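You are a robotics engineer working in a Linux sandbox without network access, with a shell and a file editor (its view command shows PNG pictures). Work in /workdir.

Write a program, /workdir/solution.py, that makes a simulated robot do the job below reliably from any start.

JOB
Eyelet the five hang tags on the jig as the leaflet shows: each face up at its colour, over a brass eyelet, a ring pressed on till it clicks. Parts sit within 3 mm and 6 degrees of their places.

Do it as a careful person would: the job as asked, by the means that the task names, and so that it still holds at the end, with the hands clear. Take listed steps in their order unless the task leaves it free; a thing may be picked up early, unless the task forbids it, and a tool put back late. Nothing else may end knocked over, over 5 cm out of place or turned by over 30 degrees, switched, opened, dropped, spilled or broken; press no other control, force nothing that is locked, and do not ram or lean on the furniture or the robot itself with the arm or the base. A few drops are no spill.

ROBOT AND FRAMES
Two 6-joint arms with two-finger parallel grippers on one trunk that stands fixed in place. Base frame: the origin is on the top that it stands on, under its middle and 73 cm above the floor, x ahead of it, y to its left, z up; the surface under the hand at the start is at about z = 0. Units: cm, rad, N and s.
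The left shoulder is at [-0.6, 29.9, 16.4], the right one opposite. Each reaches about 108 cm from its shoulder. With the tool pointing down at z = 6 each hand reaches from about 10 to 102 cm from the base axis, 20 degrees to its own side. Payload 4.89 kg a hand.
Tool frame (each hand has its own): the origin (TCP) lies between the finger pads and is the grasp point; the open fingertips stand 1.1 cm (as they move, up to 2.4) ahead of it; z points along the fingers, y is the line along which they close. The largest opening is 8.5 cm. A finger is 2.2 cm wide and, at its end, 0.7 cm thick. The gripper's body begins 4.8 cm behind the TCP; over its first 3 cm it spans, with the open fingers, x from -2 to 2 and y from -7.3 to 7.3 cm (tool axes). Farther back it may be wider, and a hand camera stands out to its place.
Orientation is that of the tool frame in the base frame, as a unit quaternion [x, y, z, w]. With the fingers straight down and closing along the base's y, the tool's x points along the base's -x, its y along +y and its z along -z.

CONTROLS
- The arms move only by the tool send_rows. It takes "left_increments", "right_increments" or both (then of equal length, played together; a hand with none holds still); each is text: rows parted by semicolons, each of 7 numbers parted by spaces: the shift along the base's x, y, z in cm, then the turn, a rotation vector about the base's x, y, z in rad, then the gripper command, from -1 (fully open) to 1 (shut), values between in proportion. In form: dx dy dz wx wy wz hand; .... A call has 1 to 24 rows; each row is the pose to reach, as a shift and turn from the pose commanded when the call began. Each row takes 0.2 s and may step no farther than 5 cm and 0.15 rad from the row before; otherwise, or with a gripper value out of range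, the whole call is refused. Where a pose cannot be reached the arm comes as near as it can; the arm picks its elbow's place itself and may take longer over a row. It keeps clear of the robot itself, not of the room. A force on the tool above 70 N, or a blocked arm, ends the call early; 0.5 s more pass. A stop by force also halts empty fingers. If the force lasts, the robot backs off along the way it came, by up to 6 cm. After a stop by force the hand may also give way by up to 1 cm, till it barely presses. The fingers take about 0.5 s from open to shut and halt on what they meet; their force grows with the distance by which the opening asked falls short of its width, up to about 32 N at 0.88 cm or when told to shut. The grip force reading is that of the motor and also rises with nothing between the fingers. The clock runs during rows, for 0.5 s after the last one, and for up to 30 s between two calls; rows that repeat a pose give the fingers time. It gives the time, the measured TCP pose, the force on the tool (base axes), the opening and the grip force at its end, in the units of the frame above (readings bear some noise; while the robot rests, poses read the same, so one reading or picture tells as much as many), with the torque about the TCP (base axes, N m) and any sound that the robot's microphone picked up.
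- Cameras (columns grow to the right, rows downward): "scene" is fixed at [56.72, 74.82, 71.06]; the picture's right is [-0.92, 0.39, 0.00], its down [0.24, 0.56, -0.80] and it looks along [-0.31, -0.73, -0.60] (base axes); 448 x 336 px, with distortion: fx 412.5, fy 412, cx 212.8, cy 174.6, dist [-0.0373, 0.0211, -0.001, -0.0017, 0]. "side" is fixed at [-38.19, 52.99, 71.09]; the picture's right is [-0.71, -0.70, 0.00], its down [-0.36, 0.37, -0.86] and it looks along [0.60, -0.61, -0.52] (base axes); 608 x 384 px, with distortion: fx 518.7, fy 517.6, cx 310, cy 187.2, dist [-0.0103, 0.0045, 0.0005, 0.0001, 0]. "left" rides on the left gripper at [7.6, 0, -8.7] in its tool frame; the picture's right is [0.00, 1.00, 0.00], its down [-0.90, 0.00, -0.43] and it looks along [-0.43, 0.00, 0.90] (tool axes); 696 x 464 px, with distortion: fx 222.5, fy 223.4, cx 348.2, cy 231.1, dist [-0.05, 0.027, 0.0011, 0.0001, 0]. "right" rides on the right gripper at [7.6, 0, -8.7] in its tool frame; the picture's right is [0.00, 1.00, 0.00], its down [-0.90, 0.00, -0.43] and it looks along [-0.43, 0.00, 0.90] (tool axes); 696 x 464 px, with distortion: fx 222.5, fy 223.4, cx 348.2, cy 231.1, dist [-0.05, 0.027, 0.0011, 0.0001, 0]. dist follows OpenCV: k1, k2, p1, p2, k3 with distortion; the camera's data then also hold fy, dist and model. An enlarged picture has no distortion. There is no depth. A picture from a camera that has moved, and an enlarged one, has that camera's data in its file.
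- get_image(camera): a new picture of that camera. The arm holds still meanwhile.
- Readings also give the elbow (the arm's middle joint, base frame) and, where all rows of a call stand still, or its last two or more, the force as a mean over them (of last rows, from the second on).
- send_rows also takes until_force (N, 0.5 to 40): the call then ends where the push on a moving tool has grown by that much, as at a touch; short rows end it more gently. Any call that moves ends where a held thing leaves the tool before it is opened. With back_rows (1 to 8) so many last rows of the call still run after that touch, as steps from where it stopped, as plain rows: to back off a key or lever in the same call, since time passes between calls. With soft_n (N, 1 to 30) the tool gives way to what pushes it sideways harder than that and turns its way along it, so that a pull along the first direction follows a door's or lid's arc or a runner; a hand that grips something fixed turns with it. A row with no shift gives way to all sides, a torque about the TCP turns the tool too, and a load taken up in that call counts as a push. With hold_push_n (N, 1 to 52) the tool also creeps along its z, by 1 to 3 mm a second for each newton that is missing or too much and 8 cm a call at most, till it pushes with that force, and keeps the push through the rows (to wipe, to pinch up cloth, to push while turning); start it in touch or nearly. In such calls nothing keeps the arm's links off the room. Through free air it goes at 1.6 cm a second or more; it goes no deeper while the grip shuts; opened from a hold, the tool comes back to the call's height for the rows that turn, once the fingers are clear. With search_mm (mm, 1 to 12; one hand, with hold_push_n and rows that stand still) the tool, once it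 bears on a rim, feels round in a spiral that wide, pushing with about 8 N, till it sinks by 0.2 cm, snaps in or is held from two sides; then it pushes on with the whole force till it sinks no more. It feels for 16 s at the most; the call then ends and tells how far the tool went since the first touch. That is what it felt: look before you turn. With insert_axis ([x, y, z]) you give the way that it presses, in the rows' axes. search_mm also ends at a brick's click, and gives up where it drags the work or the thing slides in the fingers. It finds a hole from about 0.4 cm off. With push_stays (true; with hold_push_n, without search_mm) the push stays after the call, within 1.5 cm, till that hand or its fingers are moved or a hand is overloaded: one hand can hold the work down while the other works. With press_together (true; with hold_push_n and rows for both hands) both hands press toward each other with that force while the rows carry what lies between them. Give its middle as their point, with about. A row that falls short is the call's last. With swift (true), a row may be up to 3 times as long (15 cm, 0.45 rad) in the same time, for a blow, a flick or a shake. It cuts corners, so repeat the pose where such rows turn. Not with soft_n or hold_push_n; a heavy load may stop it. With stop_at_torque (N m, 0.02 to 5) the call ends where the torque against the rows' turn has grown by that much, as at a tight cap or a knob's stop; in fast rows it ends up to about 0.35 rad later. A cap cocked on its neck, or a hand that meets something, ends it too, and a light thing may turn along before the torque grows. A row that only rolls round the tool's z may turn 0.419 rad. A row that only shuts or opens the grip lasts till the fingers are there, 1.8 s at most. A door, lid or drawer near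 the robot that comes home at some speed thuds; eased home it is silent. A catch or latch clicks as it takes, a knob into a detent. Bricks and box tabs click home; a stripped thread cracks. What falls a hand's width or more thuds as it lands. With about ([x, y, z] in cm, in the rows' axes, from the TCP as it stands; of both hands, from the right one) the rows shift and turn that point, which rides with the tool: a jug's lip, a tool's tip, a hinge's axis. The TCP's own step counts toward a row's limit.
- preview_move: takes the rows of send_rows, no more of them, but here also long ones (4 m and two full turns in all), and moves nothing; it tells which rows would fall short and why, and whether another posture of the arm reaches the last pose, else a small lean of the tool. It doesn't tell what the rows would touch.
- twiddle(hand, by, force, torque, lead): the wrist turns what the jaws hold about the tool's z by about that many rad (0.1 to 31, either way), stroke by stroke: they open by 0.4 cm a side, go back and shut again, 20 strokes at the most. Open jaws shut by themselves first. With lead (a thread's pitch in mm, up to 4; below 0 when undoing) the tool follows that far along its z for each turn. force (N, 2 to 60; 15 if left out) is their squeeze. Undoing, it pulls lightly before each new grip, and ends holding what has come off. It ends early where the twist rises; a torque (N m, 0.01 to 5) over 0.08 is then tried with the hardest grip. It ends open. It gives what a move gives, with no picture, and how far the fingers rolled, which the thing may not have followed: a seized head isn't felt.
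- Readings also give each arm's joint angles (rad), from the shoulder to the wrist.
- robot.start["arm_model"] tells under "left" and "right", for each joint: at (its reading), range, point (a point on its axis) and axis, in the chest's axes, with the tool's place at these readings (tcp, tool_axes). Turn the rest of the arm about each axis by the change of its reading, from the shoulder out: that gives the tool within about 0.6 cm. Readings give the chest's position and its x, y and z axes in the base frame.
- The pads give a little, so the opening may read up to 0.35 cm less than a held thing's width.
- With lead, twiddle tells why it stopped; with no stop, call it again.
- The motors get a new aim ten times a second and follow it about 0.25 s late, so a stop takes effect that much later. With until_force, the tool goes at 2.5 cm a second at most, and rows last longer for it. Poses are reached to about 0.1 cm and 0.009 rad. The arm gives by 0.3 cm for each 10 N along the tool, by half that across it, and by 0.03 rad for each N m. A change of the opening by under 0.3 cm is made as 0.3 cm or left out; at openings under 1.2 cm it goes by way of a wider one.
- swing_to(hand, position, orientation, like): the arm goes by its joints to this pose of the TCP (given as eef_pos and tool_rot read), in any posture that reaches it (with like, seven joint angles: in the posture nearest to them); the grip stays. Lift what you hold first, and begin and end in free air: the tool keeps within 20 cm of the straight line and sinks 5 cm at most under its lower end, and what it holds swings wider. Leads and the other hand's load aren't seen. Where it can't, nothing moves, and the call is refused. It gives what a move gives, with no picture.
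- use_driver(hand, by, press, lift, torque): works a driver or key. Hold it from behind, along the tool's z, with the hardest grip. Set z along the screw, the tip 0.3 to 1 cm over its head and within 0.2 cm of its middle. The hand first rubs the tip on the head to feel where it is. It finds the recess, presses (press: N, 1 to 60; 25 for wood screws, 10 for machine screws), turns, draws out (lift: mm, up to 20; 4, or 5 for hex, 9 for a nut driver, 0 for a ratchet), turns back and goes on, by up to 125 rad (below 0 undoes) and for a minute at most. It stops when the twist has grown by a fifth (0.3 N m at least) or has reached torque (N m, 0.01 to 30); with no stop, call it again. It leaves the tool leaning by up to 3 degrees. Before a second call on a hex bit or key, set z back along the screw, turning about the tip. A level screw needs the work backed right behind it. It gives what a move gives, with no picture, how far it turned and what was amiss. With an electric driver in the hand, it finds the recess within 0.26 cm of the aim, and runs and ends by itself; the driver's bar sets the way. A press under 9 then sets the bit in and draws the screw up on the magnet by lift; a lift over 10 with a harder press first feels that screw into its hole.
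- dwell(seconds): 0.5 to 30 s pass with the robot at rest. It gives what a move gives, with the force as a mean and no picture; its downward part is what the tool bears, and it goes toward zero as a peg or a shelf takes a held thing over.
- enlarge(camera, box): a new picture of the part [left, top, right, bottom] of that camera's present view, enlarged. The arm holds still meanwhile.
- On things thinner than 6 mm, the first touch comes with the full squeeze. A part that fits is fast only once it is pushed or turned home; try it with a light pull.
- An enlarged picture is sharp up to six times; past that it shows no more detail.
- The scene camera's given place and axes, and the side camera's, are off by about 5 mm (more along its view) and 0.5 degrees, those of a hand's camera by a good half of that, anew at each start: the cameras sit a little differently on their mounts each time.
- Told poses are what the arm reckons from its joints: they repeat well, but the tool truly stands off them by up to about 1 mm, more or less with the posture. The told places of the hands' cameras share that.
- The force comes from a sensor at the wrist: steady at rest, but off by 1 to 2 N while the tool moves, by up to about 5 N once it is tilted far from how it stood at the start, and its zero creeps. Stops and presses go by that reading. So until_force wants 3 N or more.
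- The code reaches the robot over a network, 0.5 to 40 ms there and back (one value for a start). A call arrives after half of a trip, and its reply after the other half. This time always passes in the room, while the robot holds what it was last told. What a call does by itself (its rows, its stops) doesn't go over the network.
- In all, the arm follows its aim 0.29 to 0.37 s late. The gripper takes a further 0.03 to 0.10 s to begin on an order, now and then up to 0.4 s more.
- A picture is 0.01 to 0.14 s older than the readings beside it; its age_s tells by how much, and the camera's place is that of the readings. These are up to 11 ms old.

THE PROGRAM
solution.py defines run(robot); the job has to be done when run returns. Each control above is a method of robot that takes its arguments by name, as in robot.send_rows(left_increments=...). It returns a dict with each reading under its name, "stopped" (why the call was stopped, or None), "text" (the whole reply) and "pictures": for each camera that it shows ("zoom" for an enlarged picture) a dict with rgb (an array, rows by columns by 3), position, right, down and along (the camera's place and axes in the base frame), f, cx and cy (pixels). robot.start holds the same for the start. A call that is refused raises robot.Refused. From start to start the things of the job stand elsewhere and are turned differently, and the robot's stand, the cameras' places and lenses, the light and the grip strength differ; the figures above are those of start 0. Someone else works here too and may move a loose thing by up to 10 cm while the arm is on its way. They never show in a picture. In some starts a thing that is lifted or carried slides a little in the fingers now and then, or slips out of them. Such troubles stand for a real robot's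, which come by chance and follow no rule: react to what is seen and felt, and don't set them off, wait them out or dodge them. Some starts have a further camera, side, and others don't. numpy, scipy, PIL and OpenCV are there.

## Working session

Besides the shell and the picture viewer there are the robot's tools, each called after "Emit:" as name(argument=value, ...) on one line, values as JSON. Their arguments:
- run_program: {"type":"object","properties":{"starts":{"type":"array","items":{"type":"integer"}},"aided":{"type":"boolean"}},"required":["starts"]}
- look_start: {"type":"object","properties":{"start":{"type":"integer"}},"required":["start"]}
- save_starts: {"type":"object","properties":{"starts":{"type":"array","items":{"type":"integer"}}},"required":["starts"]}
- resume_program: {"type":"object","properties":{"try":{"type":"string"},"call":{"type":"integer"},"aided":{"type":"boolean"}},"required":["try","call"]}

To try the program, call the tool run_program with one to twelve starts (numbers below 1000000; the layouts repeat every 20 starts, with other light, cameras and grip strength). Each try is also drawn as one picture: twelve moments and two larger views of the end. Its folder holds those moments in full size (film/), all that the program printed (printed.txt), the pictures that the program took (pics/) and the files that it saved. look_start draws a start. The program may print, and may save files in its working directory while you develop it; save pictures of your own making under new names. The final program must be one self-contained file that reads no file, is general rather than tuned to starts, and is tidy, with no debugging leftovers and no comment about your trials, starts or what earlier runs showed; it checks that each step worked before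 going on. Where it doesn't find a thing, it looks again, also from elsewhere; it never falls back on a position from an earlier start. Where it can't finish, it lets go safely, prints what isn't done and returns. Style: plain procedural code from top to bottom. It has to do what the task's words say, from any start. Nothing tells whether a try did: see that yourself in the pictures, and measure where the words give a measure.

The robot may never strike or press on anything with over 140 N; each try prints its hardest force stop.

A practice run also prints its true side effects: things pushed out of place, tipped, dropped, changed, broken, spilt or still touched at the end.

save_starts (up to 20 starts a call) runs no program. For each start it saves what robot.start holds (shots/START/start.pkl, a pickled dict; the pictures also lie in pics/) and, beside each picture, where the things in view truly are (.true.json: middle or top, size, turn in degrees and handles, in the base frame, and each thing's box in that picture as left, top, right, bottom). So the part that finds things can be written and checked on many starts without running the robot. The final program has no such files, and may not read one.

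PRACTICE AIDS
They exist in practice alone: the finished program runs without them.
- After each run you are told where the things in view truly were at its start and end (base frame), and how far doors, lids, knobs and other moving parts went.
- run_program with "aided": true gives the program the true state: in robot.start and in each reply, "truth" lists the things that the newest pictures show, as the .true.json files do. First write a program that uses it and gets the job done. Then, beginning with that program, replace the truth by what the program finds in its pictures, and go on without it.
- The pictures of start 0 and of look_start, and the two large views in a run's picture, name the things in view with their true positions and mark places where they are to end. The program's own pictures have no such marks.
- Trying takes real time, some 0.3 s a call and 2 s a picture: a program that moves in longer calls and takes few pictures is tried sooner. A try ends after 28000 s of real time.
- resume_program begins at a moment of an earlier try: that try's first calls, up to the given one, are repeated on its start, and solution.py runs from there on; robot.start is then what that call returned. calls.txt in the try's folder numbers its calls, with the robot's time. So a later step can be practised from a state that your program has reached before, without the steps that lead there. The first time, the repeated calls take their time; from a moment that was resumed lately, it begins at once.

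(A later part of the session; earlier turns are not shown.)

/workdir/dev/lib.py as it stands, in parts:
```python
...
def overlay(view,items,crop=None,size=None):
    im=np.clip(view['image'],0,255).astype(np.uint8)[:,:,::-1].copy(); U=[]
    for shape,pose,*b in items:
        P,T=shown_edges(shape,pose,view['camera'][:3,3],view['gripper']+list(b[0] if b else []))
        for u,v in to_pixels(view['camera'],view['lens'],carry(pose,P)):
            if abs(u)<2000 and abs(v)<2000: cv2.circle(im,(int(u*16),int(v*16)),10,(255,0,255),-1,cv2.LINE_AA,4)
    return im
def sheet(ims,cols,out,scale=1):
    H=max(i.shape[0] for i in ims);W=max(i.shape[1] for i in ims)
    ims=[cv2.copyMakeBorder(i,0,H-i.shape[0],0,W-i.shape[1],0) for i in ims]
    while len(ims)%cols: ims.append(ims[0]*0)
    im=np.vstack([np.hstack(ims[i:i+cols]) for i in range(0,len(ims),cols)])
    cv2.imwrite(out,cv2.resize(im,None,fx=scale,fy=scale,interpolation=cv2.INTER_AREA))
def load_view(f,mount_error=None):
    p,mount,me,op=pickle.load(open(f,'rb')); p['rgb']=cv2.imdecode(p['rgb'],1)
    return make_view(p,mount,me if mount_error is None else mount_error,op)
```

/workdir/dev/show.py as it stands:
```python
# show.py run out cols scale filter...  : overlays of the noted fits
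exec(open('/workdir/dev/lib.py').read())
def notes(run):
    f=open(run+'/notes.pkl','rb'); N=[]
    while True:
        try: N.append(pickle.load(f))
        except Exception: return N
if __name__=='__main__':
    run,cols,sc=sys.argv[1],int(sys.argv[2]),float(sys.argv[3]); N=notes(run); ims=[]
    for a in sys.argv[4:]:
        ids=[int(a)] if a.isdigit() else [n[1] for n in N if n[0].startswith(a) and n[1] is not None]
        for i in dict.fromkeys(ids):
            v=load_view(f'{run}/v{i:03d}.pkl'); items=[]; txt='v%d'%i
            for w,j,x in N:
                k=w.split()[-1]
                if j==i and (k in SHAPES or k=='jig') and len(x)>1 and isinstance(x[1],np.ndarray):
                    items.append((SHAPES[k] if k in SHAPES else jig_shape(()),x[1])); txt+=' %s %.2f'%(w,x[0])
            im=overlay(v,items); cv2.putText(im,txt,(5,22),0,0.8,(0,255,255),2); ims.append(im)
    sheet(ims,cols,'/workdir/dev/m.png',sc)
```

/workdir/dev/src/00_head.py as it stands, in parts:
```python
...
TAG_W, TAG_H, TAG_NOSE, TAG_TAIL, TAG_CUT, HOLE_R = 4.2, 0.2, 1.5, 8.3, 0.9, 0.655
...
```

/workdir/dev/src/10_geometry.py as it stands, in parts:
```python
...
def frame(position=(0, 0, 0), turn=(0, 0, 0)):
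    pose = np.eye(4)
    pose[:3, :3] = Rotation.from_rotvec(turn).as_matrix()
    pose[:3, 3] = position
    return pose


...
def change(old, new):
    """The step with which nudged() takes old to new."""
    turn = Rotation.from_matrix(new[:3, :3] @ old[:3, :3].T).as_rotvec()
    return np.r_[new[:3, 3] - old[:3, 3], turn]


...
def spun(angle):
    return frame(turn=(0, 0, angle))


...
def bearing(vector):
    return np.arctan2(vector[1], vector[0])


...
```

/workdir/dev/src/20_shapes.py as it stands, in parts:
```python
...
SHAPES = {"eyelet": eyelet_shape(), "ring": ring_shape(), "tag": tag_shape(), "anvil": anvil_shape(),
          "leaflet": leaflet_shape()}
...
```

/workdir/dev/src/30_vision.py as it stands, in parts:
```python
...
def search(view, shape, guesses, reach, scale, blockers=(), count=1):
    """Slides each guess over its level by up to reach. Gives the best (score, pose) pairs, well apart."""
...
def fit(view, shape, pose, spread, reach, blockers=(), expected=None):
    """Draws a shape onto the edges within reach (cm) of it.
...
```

Emit:
run_program(starts=[0,1,2,3,4,5])

```text
start 0: the program ran to its end; ended at 615 s after 509 calls; force stops 0; side effects: none; picture: runs/012_start0/film.png
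truly, at the start (base frame, cm): eyelet jig middle [26.7, 0.7, 2.3], turned 41.0 degrees; brass eyelet middle [23.8, -18.6, 1.2], turned 43.0 degrees; red hang tag middle [23.8, 28.2, 1.6], turned -87.0 degrees; brass eyelet middle [16.3, -23.6, 1.2], turned 29.0 degrees; yellow hang tag middle [36.8, 21.0, 1.6], turned -92.0 degrees; brass eyelet middle [17.2, -36.1, 1.2], turned 40.0 degrees; green hang tag middle [23.8, 35.4, 1.6], turned -88.0 degrees; brass eyelet middle [26.3, -22.5, 1.2], turned -90.0 degrees; blue hang tag middle [23.8, 21.0, 1.6], turned -93.0 degrees; brass eyelet middle [26.6, -32.7, 1.2], turned -49.0 degrees; white hang tag middle [36.8, 28.2, 1.6], turned -89.0 degrees; black snap ring middle [29.9, -18.4, 1.1], turned 82.0 degrees; black snap ring middle [32.3, -28.0, 1.1], turned -90.0 degrees; black snap ring middle [32.7, -39.4, 1.1], turned -7.0 degrees; black snap ring middle [41.6, -21.8, 1.1], turned -16.0 degrees; black snap ring middle [42.2, -29.4, 1.1], turned -73.0 degrees
truly, at the end (base frame, cm): eyelet jig middle [26.7, 0.7, 2.3], turned 41.0 degrees; brass eyelet middle [24.2, 3.6, 3.6], turned 84.0 degrees; red hang tag middle [16.8, -7.3, 3.3], turned 41.0 degrees; brass eyelet middle [29.0, 7.7, 3.6], turned 3.0 degrees; yellow hang tag middle [21.5, -3.2, 3.3], turned 40.0 degrees; brass eyelet middle [19.4, -0.6, 3.6], turned 84.0 degrees; green hang tag middle [26.5, 1.1, 3.3], turned 41.0 degrees; brass eyelet middle [33.8, 12.0, 3.6], turned -47.0 degrees; blue hang tag middle [31.3, 5.2, 3.3], turned 41.0 degrees; brass eyelet middle [14.6, -4.8, 3.6], turned 39.0 degrees; white hang tag middle [36.2, 9.4, 3.3], turned 41.0 degrees; black snap ring middle [29.0, 7.7, 3.9], turned 101.0 degrees; black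 snap ring middle [33.8, 12.0, 3.9], turned -49.0 degrees; black snap ring middle [14.6, -4.8, 3.9], turned 78.0 degrees; black snap ring middle [19.4, -0.6, 3.9], turned 48.0 degrees; black snap ring middle [24.2, 3.6, 3.9], turned -10.0 degrees

start 1: the program ran to its end; ended at 551 s after 439 calls; force stops 0; side effects: none; picture: runs/012_start1/film.png
truly, at the start (base frame, cm): eyelet jig middle [24.5, 0.5, 2.1], turned 8.0 degrees; brass eyelet middle [10.1, -21.6, 0.6], turned 69.0 degrees; red hang tag middle [23.8, 28.2, 1.6], turned -87.0 degrees; brass eyelet middle [0.1, -25.2, 0.6], turned -137.0 degrees; yellow hang tag middle [36.8, 21.0, 1.6], turned -92.0 degrees; brass eyelet middle [24.2, -34.6, 1.2], turned -7.0 degrees; green hang tag middle [23.8, 35.4, 1.6], turned -88.0 degrees; brass eyelet middle [26.3, -22.5, 1.2], turned -90.0 degrees; blue hang tag middle [23.8, 21.0, 1.6], turned -93.0 degrees; brass eyelet middle [27.0, -29.0, 1.2], turned 87.0 degrees; white hang tag middle [36.8, 28.2, 1.6], turned -89.0 degrees; black snap ring middle [32.3, -22.5, 1.1], turned -90.0 degrees; black snap ring middle [32.3, -28.0, 1.1], turned -90.0 degrees; black snap ring middle [30.3, -35.4, 1.1], turned 73.0 degrees; black snap ring middle [39.9, -20.7, 1.1], turned -166.0 degrees; black snap ring middle [39.9, -31.5, 1.1], turned -87.0 degrees
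truly, at the end (base frame, cm): eyelet jig middle [24.5, 0.5, 2.1], turned 8.0 degrees; brass eyelet middle [11.3, 2.5, 3.4], turned 100.0 degrees; red hang tag middle [11.7, -0.9, 3.1], turned 8.0 degrees; brass eyelet middle [36.6, 6.0, 3.6], turned 164.0 degrees; yellow hang tag middle [18.1, 0.0, 3.1], turned 8.0 degrees; brass eyelet middle [24.0, 4.3, 3.5], turned 27.0 degrees; green hang tag middle [24.4, 0.9, 3.2], turned 8.0 degrees; brass eyelet middle [17.6, 3.4, 3.4], turned -60.0 degrees; blue hang tag middle [30.8, 1.8, 3.2], turned 8.0 degrees; brass eyelet middle [30.3, 5.2, 3.5], turned 141.0 degrees; white hang tag middle [37.1, 2.6, 3.3], turned 8.0 degrees; black snap ring middle [30.3, 5.2, 3.8], turned -59.0 degrees; black snap ring middle [17.6, 3.4, 3.7], turned -37.0 degrees; black snap ring middle [30.3, -35.4, 1.1], turned 73.0 degrees; black snap ring middle [11.3, 2.5, 3.6], turned -100.0 degrees; black snap ring middle [24.0, 4.3, 3.7], turned -33.0 degrees
Not done at station 5: ring not laid, ring not pressed home

start 2: the program ran to its end; ended at 569 s after 467 calls; force stops 0; side effects: none; picture: runs/012_start2/film.png
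truly, at the start (base frame, cm): eyelet jig middle [28.9, 6.9, 2.2], turned 144.0 degrees; brass eyelet middle [21.4, -18.3, 1.2], turned -18.0 degrees; red hang tag middle [28.8, 33.2, 1.6], turned -87.0 degrees; brass eyelet middle [15.9, -16.9, 0.6], turned -100.0 degrees; yellow hang tag middle [41.8, 26.0, 1.6], turned -92.0 degrees; brass eyelet middle [23.2, -32.3, 1.2], turned 44.0 degrees; green hang tag middle [28.8, 40.4, 1.6], turned -88.0 degrees; brass eyelet middle [27.4, -17.2, 1.2], turned -143.0 degrees; blue hang tag middle [28.8, 26.0, 1.6], turned -93.0 degrees; brass eyelet middle [31.3, -23.0, 1.2], turned -90.0 degrees; white hang tag middle [41.8, 33.2, 1.6], turned -89.0 degrees; black snap ring middle [34.9, -15.4, 1.1], turned 70.0 degrees; black snap ring middle [36.0, -22.8, 1.1], turned -90.0 degrees; black snap ring middle [33.4, -31.5, 1.1], turned 174.0 degrees; black snap ring middle [42.6, -16.1, 1.1], turned 171.0 degrees; black snap ring middle [43.6, -26.2, 1.1], turned 14.0 degrees
truly, at the end (base frame, cm): eyelet jig middle [28.9, 6.9, 2.2], turned 144.0 degrees; brass eyelet middle [16.4, 11.5, 3.4], turned 36.0 degrees; red hang tag middle [38.9, -1.0, 3.3], turned 144.0 degrees; brass eyelet middle [31.8, 0.1, 3.6], turned -92.0 degrees; yellow hang tag middle [33.9, 2.9, 3.3], turned 144.0 degrees; brass eyelet middle [37.0, -3.7, 3.6], turned 75.0 degrees; green hang tag middle [28.6, 6.6, 3.2], turned 142.0 degrees; brass eyelet middle [21.5, 7.7, 3.4], turned -102.0 degrees; blue hang tag middle [23.6, 10.4, 3.1], turned 143.0 degrees; brass eyelet middle [26.6, 3.9, 3.5], turned -59.0 degrees; white hang tag middle [18.5, 14.3, 3.1], turned 144.0 degrees; black snap ring middle [37.0, -3.7, 3.9], turned 79.0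 degrees; black snap ring middle [31.8, 0.1, 3.8], turned -37.0 degrees; black snap ring middle [16.4, 11.5, 3.6], turned -109.0 degrees; black snap ring middle [21.5, 7.7, 3.7], turned -158.0 degrees; black snap ring middle [26.6, 3.9, 3.7], turned 67.0 degrees

start 3: the program ran to its end; ended at 628 s after 502 calls; force stops 0; side effects: none; picture: runs/012_start3/film.png
truly, at the start (base frame, cm): eyelet jig middle [27.2, 4.5, 2.1], turned 146.0 degrees; brass eyelet middle [23.2, -17.4, 1.2], turned -20.0 degrees; red hang tag middle [28.8, 33.2, 1.6], turned -87.0 degrees; brass eyelet middle [15.0, -14.9, 0.6], turned 124.0 degrees; yellow hang tag middle [41.8, 26.0, 1.6], turned -92.0 degrees; brass eyelet middle [24.3, -30.2, 1.2], turned -99.0 degrees; green hang tag middle [28.8, 40.4, 1.6], turned -88.0 degrees; brass eyelet middle [31.3, -17.5, 1.2], turned -90.0 degrees; blue hang tag middle [28.8, 26.0, 1.6], turned -93.0 degrees; brass eyelet middle [29.2, -24.8, 1.2], turned 162.0 degrees; white hang tag middle [41.8, 33.2, 1.6], turned -89.0 degrees; black snap ring middle [37.3, -17.5, 1.1], turned -90.0 degrees; black snap ring middle [37.3, -23.0, 1.1], turned -90.0 degrees; black snap ring middle [36.2, -36.9, 0.8], turned 119.0 degrees; black snap ring middle [42.8, -17.5, 1.1], turned -90.0 degrees; black snap ring middle [43.2, -23.9, 1.1], turned -100.0 degrees
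truly, at the end (base frame, cm): eyelet jig middle [27.2, 4.5, 2.1], turned 146.0 degrees; brass eyelet middle [30.3, -2.2, 3.5], turned -9.0 degrees; red hang tag middle [37.5, -3.0, 3.3], turned 145.0 degrees; brass eyelet middle [35.6, -5.8, 3.6], turned 112.0 degrees; yellow hang tag middle [32.3, 0.6, 3.2], turned 146.0 degrees; brass eyelet middle [25.0, 1.4, 3.5], turned -45.0 degrees; green hang tag middle [26.9, 4.2, 3.2], turned 145.0 degrees; brass eyelet middle [19.8, 4.9, 3.4], turned -57.0 degrees; blue hang tag middle [21.7, 7.8, 3.1], turned 146.0 degrees; brass eyelet middle [14.5, 8.6, 3.3], turned -146.0 degrees; white hang tag middle [16.4, 11.4, 3.0], turned 146.0 degrees; black snap ring middle [35.6, -5.8, 3.9], turned -79.0 degrees; black snap ring middle [30.3, -2.2, 3.8], turned -57.0 degrees; black snap ring middle [14.5, 8.6, 3.6], turned -131.0 degrees; black snap ring middle [19.8, 4.9, 3.6], turned -11.0 degrees; black snap ring middle [25.0, 1.4, 3.7], turned -46.0 degrees

start 4: the program ran to its end; ended at 563 s after 474 calls; force stops 0; side effects: none; picture: runs/012_start4/film.png
truly, at the start (base frame, cm): eyelet jig middle [29.6, 9.0, 2.3], turned -90.0 degrees; brass eyelet middle [12.9, -8.3, 0.6], turned -155.0 degrees; red hang tag middle [28.8, 38.2, 1.6], turned -87.0 degrees; brass eyelet middle [20.3, -21.2, 1.0], turned 144.0 degrees; yellow hang tag middle [41.8, 31.0, 1.6], turned -92.0 degrees; brass eyelet middle [29.7, -27.4, 1.2], turned -95.0 degrees; green hang tag middle [28.8, 45.4, 1.6], turned -88.0 degrees; brass eyelet middle [31.3, -12.5, 1.2], turned -90.0 degrees; blue hang tag middle [28.8, 31.0, 1.6], turned -93.0 degrees; brass eyelet middle [31.3, -18.0, 1.2], turned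 -90.0 degrees; white hang tag middle [41.8, 38.2, 1.6], turned -89.0 degrees; black snap ring middle [37.3, -12.5, 1.1], turned -90.0 degrees; black snap ring middle [37.3, -18.0, 1.1], turned -90.0 degrees; black snap ring middle [35.4, -22.8, 1.1], turned -69.0 degrees; black snap ring middle [42.3, -5.1, 1.1], turned -124.0 degrees; black snap ring middle [45.2, -15.1, 1.1], turned 76.0 degrees
truly, at the end (base frame, cm): eyelet jig middle [29.6, 9.0, 2.3], turned -90.0 degrees; brass eyelet middle [33.4, 15.4, 3.6], turned -155.0 degrees; red hang tag middle [30.1, 21.8, 3.3], turned -90.0 degrees; brass eyelet middle [33.5, -3.8, 3.6], turned 169.0 degrees; yellow hang tag middle [30.0, 15.4, 3.3], turned -90.0 degrees; brass eyelet middle [33.4, 21.9, 3.6], turned -51.0 degrees; green hang tag middle [30.1, 9.0, 3.3], turned -90.0 degrees; brass eyelet middle [33.4, 2.6, 3.6], turned -68.0 degrees; blue hang tag middle [30.1, 2.7, 3.3], turned -90.0 degrees; brass eyelet middle [33.5, 9.0, 3.6], turned -68.0 degrees; white hang tag middle [30.0, -3.7, 3.3], turned -90.0 degrees; black snap ring middle [33.4, 21.9, 3.9], turned -67.0 degrees; black snap ring middle [33.5, -3.8, 3.9], turned -64.0 degrees; black snap ring middle [33.4, 15.4, 3.9], turned -46.0 degrees; black snap ring middle [33.4, 2.6, 3.9], turned -102.0 degrees; black snap ring middle [33.5, 9.0, 3.9], turned 98.0 degrees

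start 5: the program ran to its end; ended at 577 s after 458 calls; force stops 0; side effects: none; picture: runs/012_start5/film.png
truly, at the start (base frame, cm): eyelet jig middle [28.8, 8.2, 2.1], turned -179.0 degrees; brass eyelet middle [26.0, -9.9, 1.2], turned -111.0 degrees; red hang tag middle [28.8, 38.2, 1.6], turned -87.0 degrees; brass eyelet middle [25.8, -18.0, 1.2], turned -90.0 degrees; yellow hang tag middle [41.8, 31.0, 1.6], turned -92.0 degrees; brass eyelet middle [27.5, -25.2, 1.2], turned 145.0 degrees; green hang tag middle [28.8, 45.4, 1.6], turned -88.0 degrees; brass eyelet middle [31.3, -12.5, 1.2], turned -90.0 degrees; blue hang tag middle [28.8, 31.0, 1.6], turned -93.0 degrees; brass eyelet middle [30.8, -16.9, 1.2], turned 25.0 degrees; white hang tag middle [41.8, 38.2, 1.6], turned -89.0 degrees; black snap ring middle [36.7, -14.2, 1.1], turned -117.0 degrees; black snap ring middle [37.2, -19.6, 1.1], turned 22.0 degrees; black snap ring middle [37.3, -23.5, 1.1], turned -90.0 degrees; black snap ring middle [43.5, -5.7, 1.1], turned 97.0 degrees; black snap ring middle [47.9, -17.4, 1.1], turned 3.0 degrees
truly, at the end (base frame, cm): eyelet jig middle [28.8, 8.2, 2.1], turned -179.0 degrees; brass eyelet middle [22.4, 4.3, 3.4], turned -110.0 degrees; red hang tag middle [41.6, 8.0, 3.3], turned -179.0 degrees; brass eyelet middle [41.7, 4.7, 3.6], turned -67.0 degrees; yellow hang tag middle [35.1, 7.9, 3.2], turned -179.0 degrees; brass eyelet middle [35.2, 4.5, 3.5], turned -169.0 degrees; green hang tag middle [28.7, 7.8, 3.2], turned -179.0 degrees; brass eyelet middle [16.1, 4.2, 3.4], turned -44.0 degrees; blue hang tag middle [22.4, 7.7, 3.1], turned -179.0 degrees; brass eyelet middle [28.8, 4.5, 3.5],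 turned 24.0 degrees; white hang tag middle [16.0, 7.5, 3.0], turned -179.0 degrees; black snap ring middle [28.8, 4.5, 3.7], turned -94.0 degrees; black snap ring middle [35.2, 4.5, 3.8], turned 45.0 degrees; black snap ring middle [41.7, 4.7, 3.9], turned -111.0 degrees; black snap ring middle [16.1, 4.2, 3.6], turned 143.0 degrees; black snap ring middle [22.4, 4.3, 3.7], turned 44.0 degrees
```

```bash
cd /workdir; python3 dev/sum.py 012; awk '/> fill 4 ring/{f=1} f' runs/012_start1/log.txt | cut -c1-330 | head -40; grep -c . runs/012_start1/log.txt; grep -h '^press' runs/012_start*/log.txt | cut -c1-80
```

```text
012_start0 t 614.6 c 509 | 
      0eyelet take-c95; 4eyelet take-c209
012_start1 t 551.3 c 439 | Not done at station 5: ring not laid, ring not pressed home
      0eyelet take-c92; 4ring take-c437; 4ring take-c437; 4ring take-c437; 4ring take-c437; 4ring take-c437; 4ring take-c437; 4ring take-c437; 4ring take-c437; 4ring take-c437; 4ring take-c437
012_start2 t 569.2 c 467 | 
012_start3 t 627.6 c 502 | 
      4tag SLIP@c285; 4tag lay-c285; 4tag take-c299
012_start4 t 562.9 c 474 | 
      0ring SLIP@c308; 0ring lay-c308
012_start5 t 577.0 c 458 | 
      2eyelet grip(0.83 -0.06 -0.01 0.26 -0.00 0.01 0.00); 3ring take-c388
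> fill 4 ring
> take <[27.73 20.56  1.6 ] [ 0.043  1.547 -0.043]> <[36.58  6.08  3.31] [-0.019  0.008  1.716]>
< take None c437
> take <[27.73 20.56  1.6 ] [ 0.043  1.547 -0.043]> <[36.58  6.08  3.31] [-0.019  0.008  1.716]>
< take None c437
> take <[27.73 20.56  1.6 ] [ 0.043  1.547 -0.043]> <[36.58  6.08  3.31] [-0.019  0.008  1.716]>
< take None c437
> take <[27.73 20.56  1.6 ] [ 0.043  1.547 -0.043]> <[36.58  6.08  3.31] [-0.019  0.008  1.716]>
< take None c437
> take <[27.73 20.56  1.6 ] [ 0.043  1.547 -0.043]> <[36.58  6.08  3.31] [-0.019  0.008  1.716]>
< take None c437
> take <[27.73 20.56  1.6 ] [ 0.043  1.547 -0.043]> <[36.58  6.08  3.31] [-0.019  0.008  1.716]>
< take None c437
> take <[27.73 20.56  1.6 ] [ 0.043  1.547 -0.043]> <[36.58  6.08  3.31] [-0.019  0.008  1.716]>
< take None c437
> take <[27.73 20.56  1.6 ] [ 0.043  1.547 -0.043]> <[36.58  6.08  3.31] [-0.019  0.008  1.716]>
< take None c437
> take <[27.73 20.56  1.6 ] [ 0.043  1.547 -0.043]> <[36.58  6.08  3.31] [-0.019  0.008  1.716]>
< take None c437
> take <[27.73 20.56  1.6 ] [ 0.043  1.547 -0.043]> <[36.58  6.08  3.31] [-0.019  0.008  1.716]>
< take None c437
< fill None c437
   c439 t551.3 r n21 [ 38. -33.  48.] err [-0.04  0.04  0.03] F [-0.2, -0.1, -0.1] w 0.0 30.4   
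547
press  0 -0.028 1.080 [-5.800 -2.900 24.800] 1
press  1 -0.021 1.080 [-3.300 -2.400 23.100] 1
press  2 -0.001 0.720 [-4.500 -1.500 16.200] 1
press  3 -0.069 1.440 [-4.400 -3.600 33.400] 1
press  4 -0.038 1.440 [-3.900 -3.900 30.400] 1
press  0 -0.035 1.080 [-0.700 -4.200 24.200] 1
press  1 -0.063 1.080 [-1.900 -4.100 24.900] 1
press  2 -0.027 0.720 [-2.500 -3.900 16.100] 1
press  3 0.003 0.720 [-2.500 -2.500 15.300] 1
press  0 -0.032 1.440 [-6.800 -5.600 34.400] 1
press  1 -0.065 1.080 [-4.700 -4.000 20.500] 1
press  2 -0.015 1.080 [-2.100 -2.900 19.000] 1
press  3 0.010 1.080 [-1.000 -5.100 23.100] 1
press  4 -0.029 1.080 [-2.600 -6.200 23.000] 1
press  0 -0.020 1.080 [-5.400 -3.300 24.400] 1
press  1 -0.035 1.080 [-3.500 -2.100 24.000] 1
press  2 -0.011 1.440 [-5.000 -5.600 35.200] 1
press  3 -0.026 1.080 [-3.100 -2.800 24.100] 1
press  4 -0.026 1.440 [-6.300 -5.900 28.200] 1
press  0 -0.012 1.440 [-0.900 -6.400 28.600] 1
press  1 0.017 1.440 [-3.800 -5.700 31.800] 1
press  2 0.002 0.720 [-3.200 -3.400 15.200] 1
press  3 -0.005 1.080 [-4.300 -4.300 23.300] 1
press  4 -0.038 0.720 [-3.500 -2.600 15.900] 1
press  0 -0.023 1.080 [-4.900 -2.100 21.200] 1
press  1 -0.020 1.440 [-3.900 -4.700 31.600] 1
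press  2 0.016 0.720 [-1.400 -2.300 11.300] 1
press  3 -0.039 0.720 [-2.400 -3.700 16.000] 1
press  4 0.042 1.080 [-3.300 -4.600 23.800] 1
```

View /workdir/runs/012_start3/film.png

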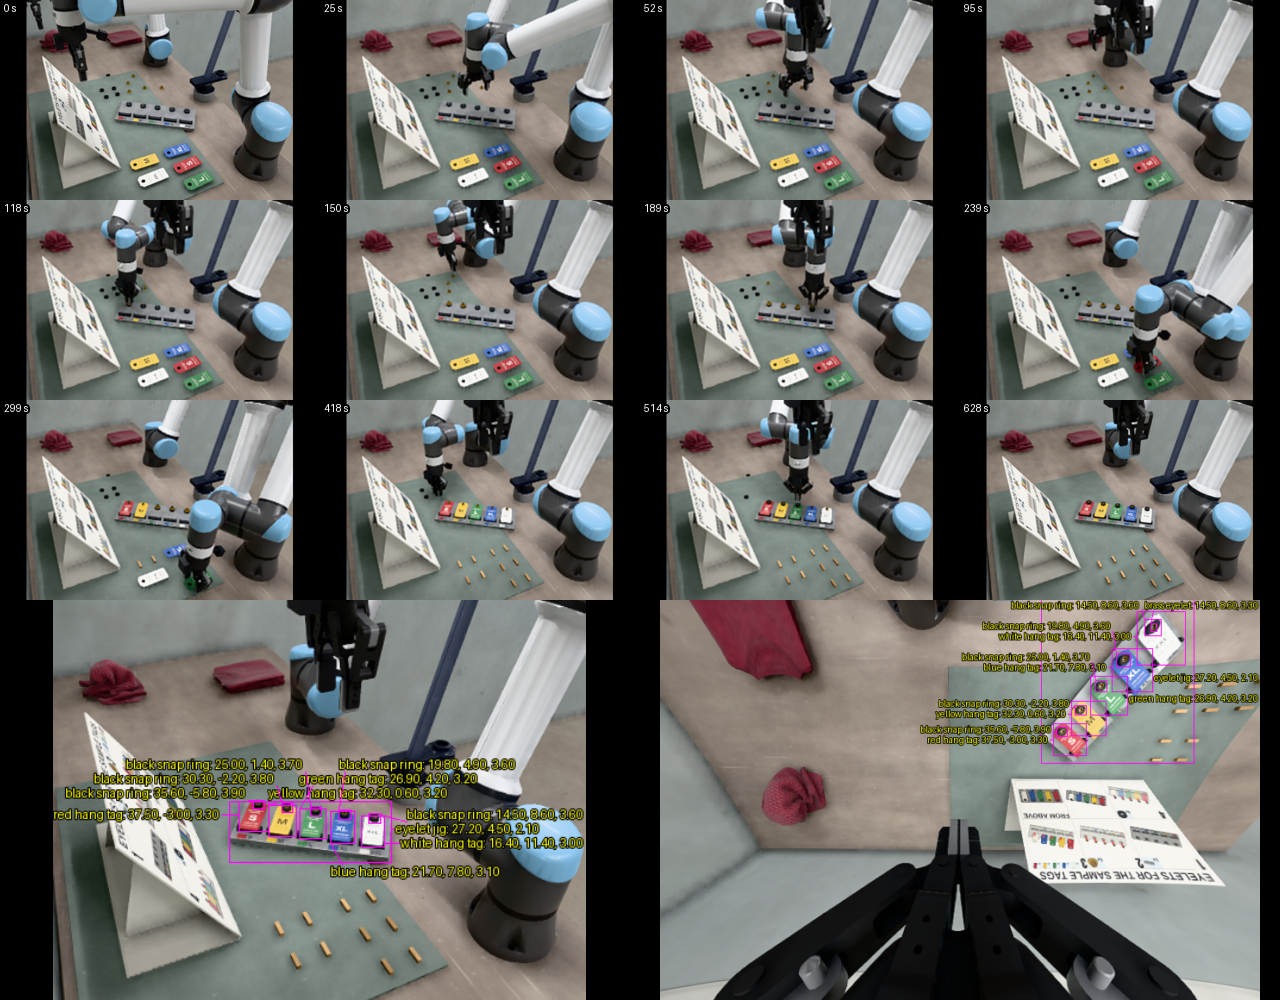

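```bash
cd /workdir; show(){ awk -v a="$2" -v n="$3" '$0~"^> fill "a{f=1} f&&n-->0' runs/$1/log.txt | cut -c1-175; echo; }; show 012_start3 "4 tag" 44;  show 012_start4 "0 ring" 26; show 012_start0 "0 eyelet" 14; show 012_start0 "4 eyelet" 12; show 012_start5 "3 ring" 14
```

```text
> fill 4 tag
> take <[45.18 33.27  1.43] [-0.001  0.002  0.016]> <[14.52  8.67  2.94] [ 0.016 -0.001 -2.168]>
   c276 t352.7 l n18 [42.43 27.84  9.52] err [0.03 0.02 0.03] F [0.2, -0.1, -1.5] w 6.2 0.0   
   c277 t354.4 l n5 [44.18 33.25  8.22] err [ 0.01 -0.    0.  ] F [0.1, 0.4, -0.6] w 6.2 0.1   
tag v080 0.980 <[45.18 33.3   1.46] [-0.001  0.006  0.016]> [0.980 0.668]
   c279 t355.6 l n2 [44.19 33.28  6.26] err [-0.06 -0.   -0.06] F [0.5, -0.4, -0.9] w 5.2 0.0   
   c280 t357.0 l n3 [44.19 33.28  4.76] err [-0.02 -0.02 -0.02] F [0.2, -0.4, -0.7] w 5.2 0.1 {'until_force': 6.0}  
   c281 t359.9 l n11 [44.19 33.28  3.26] err [0.03 0.05 0.  ] F [0.1, 0.4, -0.8] w 5.2 0.1 {'until_force': 4.0}  
   c282 t361.3 l n3 [44.2  33.3   3.26] err [0.02 0.03 0.01] F [0.2, 0.3, -0.4] w 4.2 27.3   
   c283 t363.0 l n5 [44.21 33.31  8.26] err [-0.01  0.   -0.  ] F [-0.3, -0.2, -1.4] w 4.2 27.5   
< take left c283
> lay left 4
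   c285 t364.8 l n18 [24.75  8.69  9.7 ] err [15.5  15.11 -0.15] F [0.2, -0.2, -0.4] w 3.32 0.0  stopped in row 7 (left hand): the held thing left the tool; the commanded pose
< lay False c285
> survey [tag] [40.25 23.8 ]
   c287 t367.6 l n9 [40.25 23.8  22.  ] err [-0.06 -0.04 -0.04] F [-0.4, -0.2, -1.6] w 8.52 0.0   
suspects v081 tag [[0.840 [43.477 26.969  1.442]] [0.570 [24.805  0.661  1.742]] [0.580 [37.1   29.349  1.404]] [0.690 [39.627 -1.824  1.66 ]] [0.760 [41.631  0.972  1.647]] [
tag v082 0.482 <[37.41 29.47  0.04] [0.009 0.024 2.795]> [0.452 0.482]
tag v083 0.506 <[37.43 29.49 -0.04] [0.01  0.022 2.793]> [0.506 0.439]
tag v084 0.490 <[37.47 29.49 -0.04] [0.01  0.022 2.791]> [0.475 0.490]
   c293 t369.9 l n5 [36. 28. 22.] err [-0.01 -0.03 -0.06] F [0.4, -0.1, -1.2] w 8.52 0.0   
suspects v085 tag [[0.890 [43.385 26.919  1.511]] [0.670 [37.012 29.333  1.411]] [0.610 [19.565  4.187  1.78 ]] [0.620 [35.034  2.852  1.644]] [0.320 [27.568 10.566  1.498]] [
tag v086 0.648 <[43.99 26.85  0.35] [-0.018 -0.019 -0.358]> [0.648 0.531]
< survey None c295
> take <[43.99 26.85  0.35] [-0.018 -0.019 -0.358]> <[14.52  8.67  2.94] [ 0.016 -0.001 -2.168]>
   c298 t372.8 l n8 [43.03 27.24  7.12] err [-0.01 -0.08  0.07] F [0.2, 0.5, -0.3] w 6.2 0.1   
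tag v087 0.598 <[37.08 29.37  1.02] [-0.062  0.029  2.771]> [0.337 0.598]
< take None c299
> survey [tag] [43.991 26.851]
   c301 t375.2 l n8 [43.99 26.85 22.  ] err [ 0.04 -0.    0.01] F [-0.3, -0.2, -1.6] w 8.52 0.1   
suspects v088 tag [[0.950 [43.433 26.928  1.402]] [0.670 [37.07  29.334  1.381]] [0.310 [32.835  6.652  1.624]] [0.520 [51.775 16.706  1.572]] [0.540 [51.835 23.648  1.522]] [
tag v089 0.730 <[43.62 26.91  0.71] [-0.009 -0.018 -0.361]> [0.730 0.558]
< survey None c303
> take <[43.62 26.91  0.71] [-0.009 -0.018 -0.361]> <[14.52  8.67  2.94] [ 0.016 -0.001 -2.168]>
   c306 t378.1 l n8 [42.65 27.29  7.48] err [-0.04  0.02  0.01] F [-0.2, -0.1, -0.7] w 6.2 0.1   
tag v090 0.699 <[43.41 26.9   1.39] [-0.016 -0.054 -0.367]> [0.699 0.584]
   c308 t379.3 l n2 [42.39 27.31  6.12] err [-0.    0.01  0.06] F [0.3, 0.2, -0.4] w 5.2 0.0   
   c309 t380.7 l n3 [42.39 27.31  4.62] err [-0.01  0.02 -0.06] F [0.5, 0.4, -0.4] w 5.2 0.2 {'until_force': 6.0}  
   c310 t383.6 l n11 [42.39 27.31  3.12] err [ 0.04  0.04 -0.03] F [-0.1, 0.0, -0.4] w 5.2 0.1 {'until_force': 4.0}  
   c311 t385.0 l n3 [42.4  27.32  3.11] err [ 0.03  0.03 -0.01] F [0.3, -0.1, -0.8] w 4.16 33.2   
   c312 t386.7 l n5 [42.41 27.33  8.11] err [-0.02  0.01  0.05] F [0.2, -0.2, -0.7] w 4.16 32.9   
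< take left c312
> lay left 4
   c314 t391.4 l n20 [19.59  6.35  9.7 ] err [ 0.04 -0.02 -0.  ] F [0.9, 0.6, -1.0] w 4.16 32.5   

> fill 0 ring
> take <[ 37.3  -18.     0.72] [-0. -0. -0.]> <[33.49 21.73  3.36] [-0.005  0.    -0.007]>
   c299 t353.2 l n19 [38. 33. 48.] err [-0.03 -0.02  0.02] F [0.2, -0.4, 0.8] w 4.92 0.1   
   c302 t357.3 r n16 [ 37.3  -18.     8.46] err [-0.03  0.07 -0.  ] F [0.4, 0.2, 0.2] w 4.2 0.1   
ring v087 0.778 <[ 37.34 -17.97   0.63] [-0.  0.  0.]>
colour  ring [21.429 17.925  9.046] 10.631157
   c304 t358.3 r n2 [ 37.34 -17.97   6.38] err [-0.03 -0.04 -0.04] F [0.4, -0.1, 0.3] w 3.2 0.0   
   c305 t359.8 r n3 [ 37.34 -17.97   4.88] err [ 0.02 -0.02  0.02] F [0.3, 0.2, 0.2] w 3.2 0.2 {'until_force': 6.0}  
   c306 t362.8 r n12 [ 37.34 -17.97   3.38] err [-0.02 -0.05 -0.02] F [0.3, 0.3, 0.0] w 3.2 0.1 {'until_force': 4.0}  
   c307 t364.8 r n3 [ 37.33 -17.99   3.37] err [-0.01 -0.03 -0.01] F [0.6, 0.0, 0.4] w 2.12 28.6   
   c308 t366.1 r n5 [ 37.33 -18.     8.37] err [-0.04  0.    0.01] F [0.5, 0.1, -0.4] w 1.04 0.0  stopped in row 5 (right hand): the held thing left the tool; the commanded po
< take right c308
> lay right 0
< lay False c308
> survey [ring] [ 37.29 -18.  ]
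   c310 t368.3 r n8 [ 37.29 -18.    22.  ] err [-0.05 -0.03  0.02] F [0.7, 0.1, -0.8] w 8.52 0.0   
suspects v088 ring [[0.19 [ 30.211 -30.053   0.5  ]] [0.940 [ 35.425 -22.803   0.5  ]] [0.170 [ 40.925 -20.518   0.5  ]] [0.910 [ 37.39  -18.053   0.5  ]] [1.070 [ 45.175 -15.
ring v089 0.834 <[ 37.34 -17.96   0.81] [-0.  0.  0.]>
colour  ring [51.908 44.78  35.405] 12.939022
< survey None c312
> take <[ 37.32 -12.49   0.63] [ 0. -0. -0.]> <[33.49 21.73  3.36] [-0.005  0.    -0.007]>
   c315 t371.2 r n8 [ 37.32 -12.49   8.37] err [-0.01  0.02  0.01] F [0.3, 0.3, 0.2] w 4.2 0.1   
ring v090 0.818 <[ 37.33 -12.46   0.64] [-0.  0.  0.]>
colour  ring [25.021 20.385 11.246] 11.456474
   c317 t372.9 r n2 [ 37.33 -12.46   6.39] err [ 0.02 -0.01 -0.03] F [0.3, 0.1, 0.0] w 3.2 0.0   
   c318 t374.3 r n3 [ 37.33 -12.46   4.89] err [ 0.   -0.01  0.03] F [0.3, 0.0, 0.0] w 3.2 0.1 {'until_force': 6.0}  

> fill 0 eyelet
> take <[ 26.32 -22.46   0.19] [ 0. -0.  0.]> <[14.51 -4.83  2.95] [-0.006  0.001  2.284]>
   c88 t98.8 r n17 [ 26.32 -22.46   8.06] err [-0.02  0.02 -0.01] F [-0.3, 0.1, 0.9] w 3.23 0.0   
eyelet v035 0.836 <[ 26.29 -22.51   0.64] [-0.  0.  0.]>
colour  eyelet [112.138  82.337   8.785] 88.45205
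   c90 t99.9 r n2 [ 26.29 -22.51   6.51] err [-0.03 -0.02  0.06] F [-0.2, 0.6, 1.0] w 2.24 0.0   
   c91 t101.3 r n3 [ 26.29 -22.51   5.01] err [-0.01 -0.   -0.02] F [0.1, 0.0, 0.8] w 2.24 0.2 {'until_force': 6.0}  
   c92 t104.1 r n11 [ 26.29 -22.51   3.51] err [ 0.01 -0.01 -0.02] F [-0.1, 0.1, 0.9] w 2.24 0.0 {'until_force': 4.0}  
   c93 t105.5 r n3 [ 26.29 -22.51   3.5 ] err [-0.    0.   -0.01] F [-0.1, 0.1, 0.9] w 0.24 0.0   
   c94 t107.0 r n3 [ 26.29 -22.51   3.5 ] err [-0.    0.   -0.01] F [-0.1, 0.1, 1.0] w 1.95 0.1   
   c95 t108.6 r n5 [ 26.29 -22.51   8.5 ] err [-0.01  0.    0.  ] F [0.0, 0.5, 0.0] w 1.95 0.2   
< take None c95
> take <[ 26.64 -32.81   0.21] [ 0. -0.  0.]> <[14.51 -4.83  2.95] [-0.006  0.001  2.284]>
   c98 t111.4 r n10 [ 26.76 -32.86   8.21] err [-0.04  0.05 -0.  ] F [0.3, 0.5, 1.3] w 3.17 0.2   

> fill 4 eyelet
> take <[ 26.29 -22.51   0.64] [-0.  0. -0.]> <[33.91 11.89  2.99] [-0.008  0.004  2.284]>
   c208 t218.2 r n16 [ 26.29 -22.51   8.51] err [-0.03 -0.04  0.06] F [-0.7, 0.7, 1.2] w 3.2 0.0   
eyelet v056 0.142 <[ 26.31 -22.16   0.59] [-0.028 -0.012  0.   ]>
< take None c209
> survey [eyelet] [ 26.292 -22.51 ]
   c211 t220.5 r n8 [ 26.29 -22.51  22.  ] err [ 0.01 -0.02  0.04] F [-0.3, 0.4, 0.4] w 8.51 0.1   
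suspects v057 eyelet [[1.110 [ 26.434 -28.011   0.5  ]] [0.4 [ 19.791 -11.975   0.5  ]] [0.360 [24.934 -7.475  0.5  ]] [1.040 [14.041 -3.047  0.5  ]] [1.020 [19.291  1.418  0.
eyelet v058 0.889 <[ 26.58 -28.05   0.15] [ 0. -0.  0.]>
colour  eyelet [192.934 143.651  41.997] 126.29576
< survey None c213
> take <[ 26.58 -28.05   0.15] [ 0. -0.  0.]> <[33.91 11.89  2.99] [-0.008  0.004  2.284]>

> fill 3 ring
> take <[ 47.95 -17.37   0.39] [ 0. -0. -0.]> <[22.39  4.27  3.14] [ 0.012 -0.002 -1.551]>
   c387 t490.4 r n13 [ 47.95 -17.37   8.13] err [-0.04  0.03  0.01] F [-0.2, -0.4, -0.2] w 4.13 0.0   
ring v102 0.066 <[ 47.86 -16.49   0.28] [ 0.053 -0.013 -0.   ]>
< take None c388
> survey [ring] [ 47.948 -17.373]
   c390 t492.8 r n8 [ 47.95 -17.37  22.  ] err [-0.02  0.02  0.03] F [0.1, -0.1, -0.7] w 8.52 0.2   
suspects v103 ring [[1.030 [ 57.622 -19.035   0.5  ]] [0.300 [ 77.693 -17.571   0.5  ]] [0.21 [ 58.764 -12.928   0.5  ]] [0.380 [ 54.122 -12.107   0.5  ]] [0.41 [69.586 -9.321
ring v104 0.842 <[ 57.74 -18.98   0.54] [-0. -0. -0.]>
colour  ring [20.551 20.689 24.573] -3.9524422
< survey None c392
> take <[ 57.74 -18.98   0.54] [-0. -0. -0.]> <[22.39  4.27  3.14] [ 0.012 -0.002 -1.551]>
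   c395 t495.8 r n8 [ 57.74 -18.98   8.28] err [ 0.03  0.02 -0.03] F [0.2, 0.0, -0.3] w 4.2 0.0   
ring v105 0.798 <[ 57.72 -18.95   0.61] [-0. -0. -0.]>
```

```bash
cd /workdir; python3 dev/show.py runs/012_start3 3 0.62 81 82 86 87 89 90; grep -n 'ring v' runs/012_start1/log.txt | head -12 | cut -c1-120
```

```text
55:ring v018 0.403 <[27.18 28.36  1.34] [ 0. -0. -0.]>
56:ring v019 0.444 <[40.49 28.21  0.85] [ 0.004 -0.416  0.001]>
57:ring v020 0.399 <[40.44 20.64  0.95] [-0.273 -0.417  0.023]>
58:ring v021 0.599 <[27.73 20.56  1.6 ] [ 0.043  1.547 -0.043]>
60:ring v022 0.490 <[27.15 35.62  1.2 ] [0.249 0.045 0.01 ]>
71:ring v027 0.775 <[ 32.2  -27.98   0.95] [-0.  0. -0.]>
73:ring v028 0.892 <[ 39.84 -31.45   0.69] [-0. -0. -0.]>
75:ring v029 0.887 <[ 39.81 -20.68   0.67] [-0. -0. -0.]>
77:ring v030 0.731 <[ 32.2  -22.53   0.85] [-0.  0. -0.]>
366:ring v087 0.756 <[ 39.84 -20.7    0.59] [-0.  0.  0.]>
377:grip ring v089 0.663 <[11.26  2.49  8.07] [ 0.003 -0.016  1.319]> [ 0.057  0.007 -0.085  0.001 -0.01   0.   ] [0.661
385:seated ring v091 0.773 <[11.23  2.43  3.26] [-0.005 -0.038  1.714]> [-0.024 -0.018  0.08  -0.023 -0.027  0.   ]
```

View /workdir/dev/m.png

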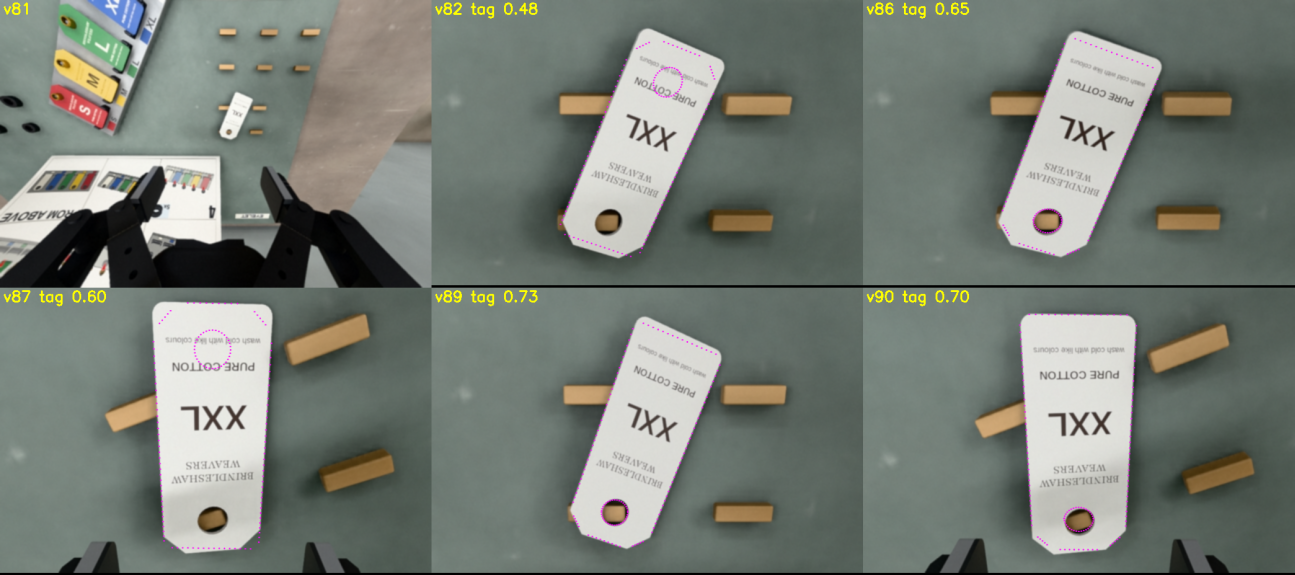

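```bash
cd /workdir; awk '/> fill 4 tag/{f=1} f' runs/012_start3/log.txt | grep -E '^(grip|thread|seated)' | head -4 | cut -c1-200
cat > dev/t5.py <<'E'
exec(open('/workdir/dev/show.py').read().split("if __name__")[0])
def note(*a): pass
def tag_in(view, guess, reach):
    shape, middle = SHAPES["tag"], frame(((TAG_NOSE - TAG_TAIL) / 2, 0, 0))
    level = frame((guess @ middle)[:3, 3], (0, 0, bearing(guess[:3, 0])))
    best = (0.0, None); allf=[]
    for roll, pitch in [(0, 0)] + [(r, p) for p in (0, 0.25, -0.25) for r in (0, 0.3, -0.3, 0.6, -0.6)]:
        for turn in (0, np.pi):
            if best[0] < 0.88:
                guesses = [level @ spun(turn + angle) @ frame(turn=(roll, pitch, 0)) @ inv(middle) for angle in np.linspace(-0.12, 0.12, 7)]
                start = search(view, shape, guesses, reach, 5)[0][1]
                f=fit(view, shape, start, (0.4, 0.4, 0.5, 0.2, 0.1, 0.05), 0.4); allf.append(round(f[0],2))
                best = max(best, f, key=lambda pair: pair[0])
    print(allf)
    return best
run='/workdir/runs/012_start3'; N=notes(run); ims=[]
for i in (80,82,86,87,89,90):
    v=load_view(f'{run}/v{i:03d}.pkl')
    g=frame((43.45,26.95,1.45),(0,0,-0.36)) if i>80 else frame((45.2,33.3,1.45))
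    t=time.time(); s,p=tag_in(v,g,1.0); print(i,round(s,3),p[:3,3],change(np.eye(4),spun(-bearing(p[:3,0]))@p)[3:],round(time.time()-t,2))
    ims.append(overlay(v,[(SHAPES['tag'],p)]))
sheet(ims,3,'/workdir/dev/m.png',0.6)
E
python3 dev/t5.py
```

```text
grip tag v092 0.697 <[19.11  5.56  8.1 ] [ 0.012  0.014 -2.162]> [ 0.015  0.019  0.132 -0.009  0.003  0.002] [0.697 0.676 0.678 0.534 0.380]
thread  tag 0.276 [-0.019  0.     0.276  0.002 -0.006  0.002]
seated tag v094 0.915 <[14.49  8.7   2.9 ] [ 0.014 -0.004 -2.17 ]> [-0.044 -0.042  0.004  0.    -0.002 -0.002]
grip ring v097 0.719 <[35.71 -5.72  8.24] [-0.003 -0.032  0.579]> [ 0.075  0.004 -0.069 -0.006 -0.014 -0.   ] [0.714 0.714 0.719 0.351 0.714]
[0.98]
80 0.978 [45.18  33.296  1.465] [-0.001  0.007  0.   ] 0.03
[0.94]
82 0.94 [43.427 26.928  1.589] [-0.195 -0.071 -0.007] 0.03
[0.97]
86 0.974 [43.417 26.893  1.497] [-0.193 -0.074 -0.007] 0.03
[0.98]
87 0.978 [43.418 26.953  1.568] [-0.185 -0.07  -0.006] 0.04
[0.98]
89 0.98 [43.391 26.931  1.586] [-0.198 -0.072 -0.007] 0.03
[0.98]
90 0.98 [43.409 26.932  1.587] [-0.187 -0.069 -0.007] 0.03
```

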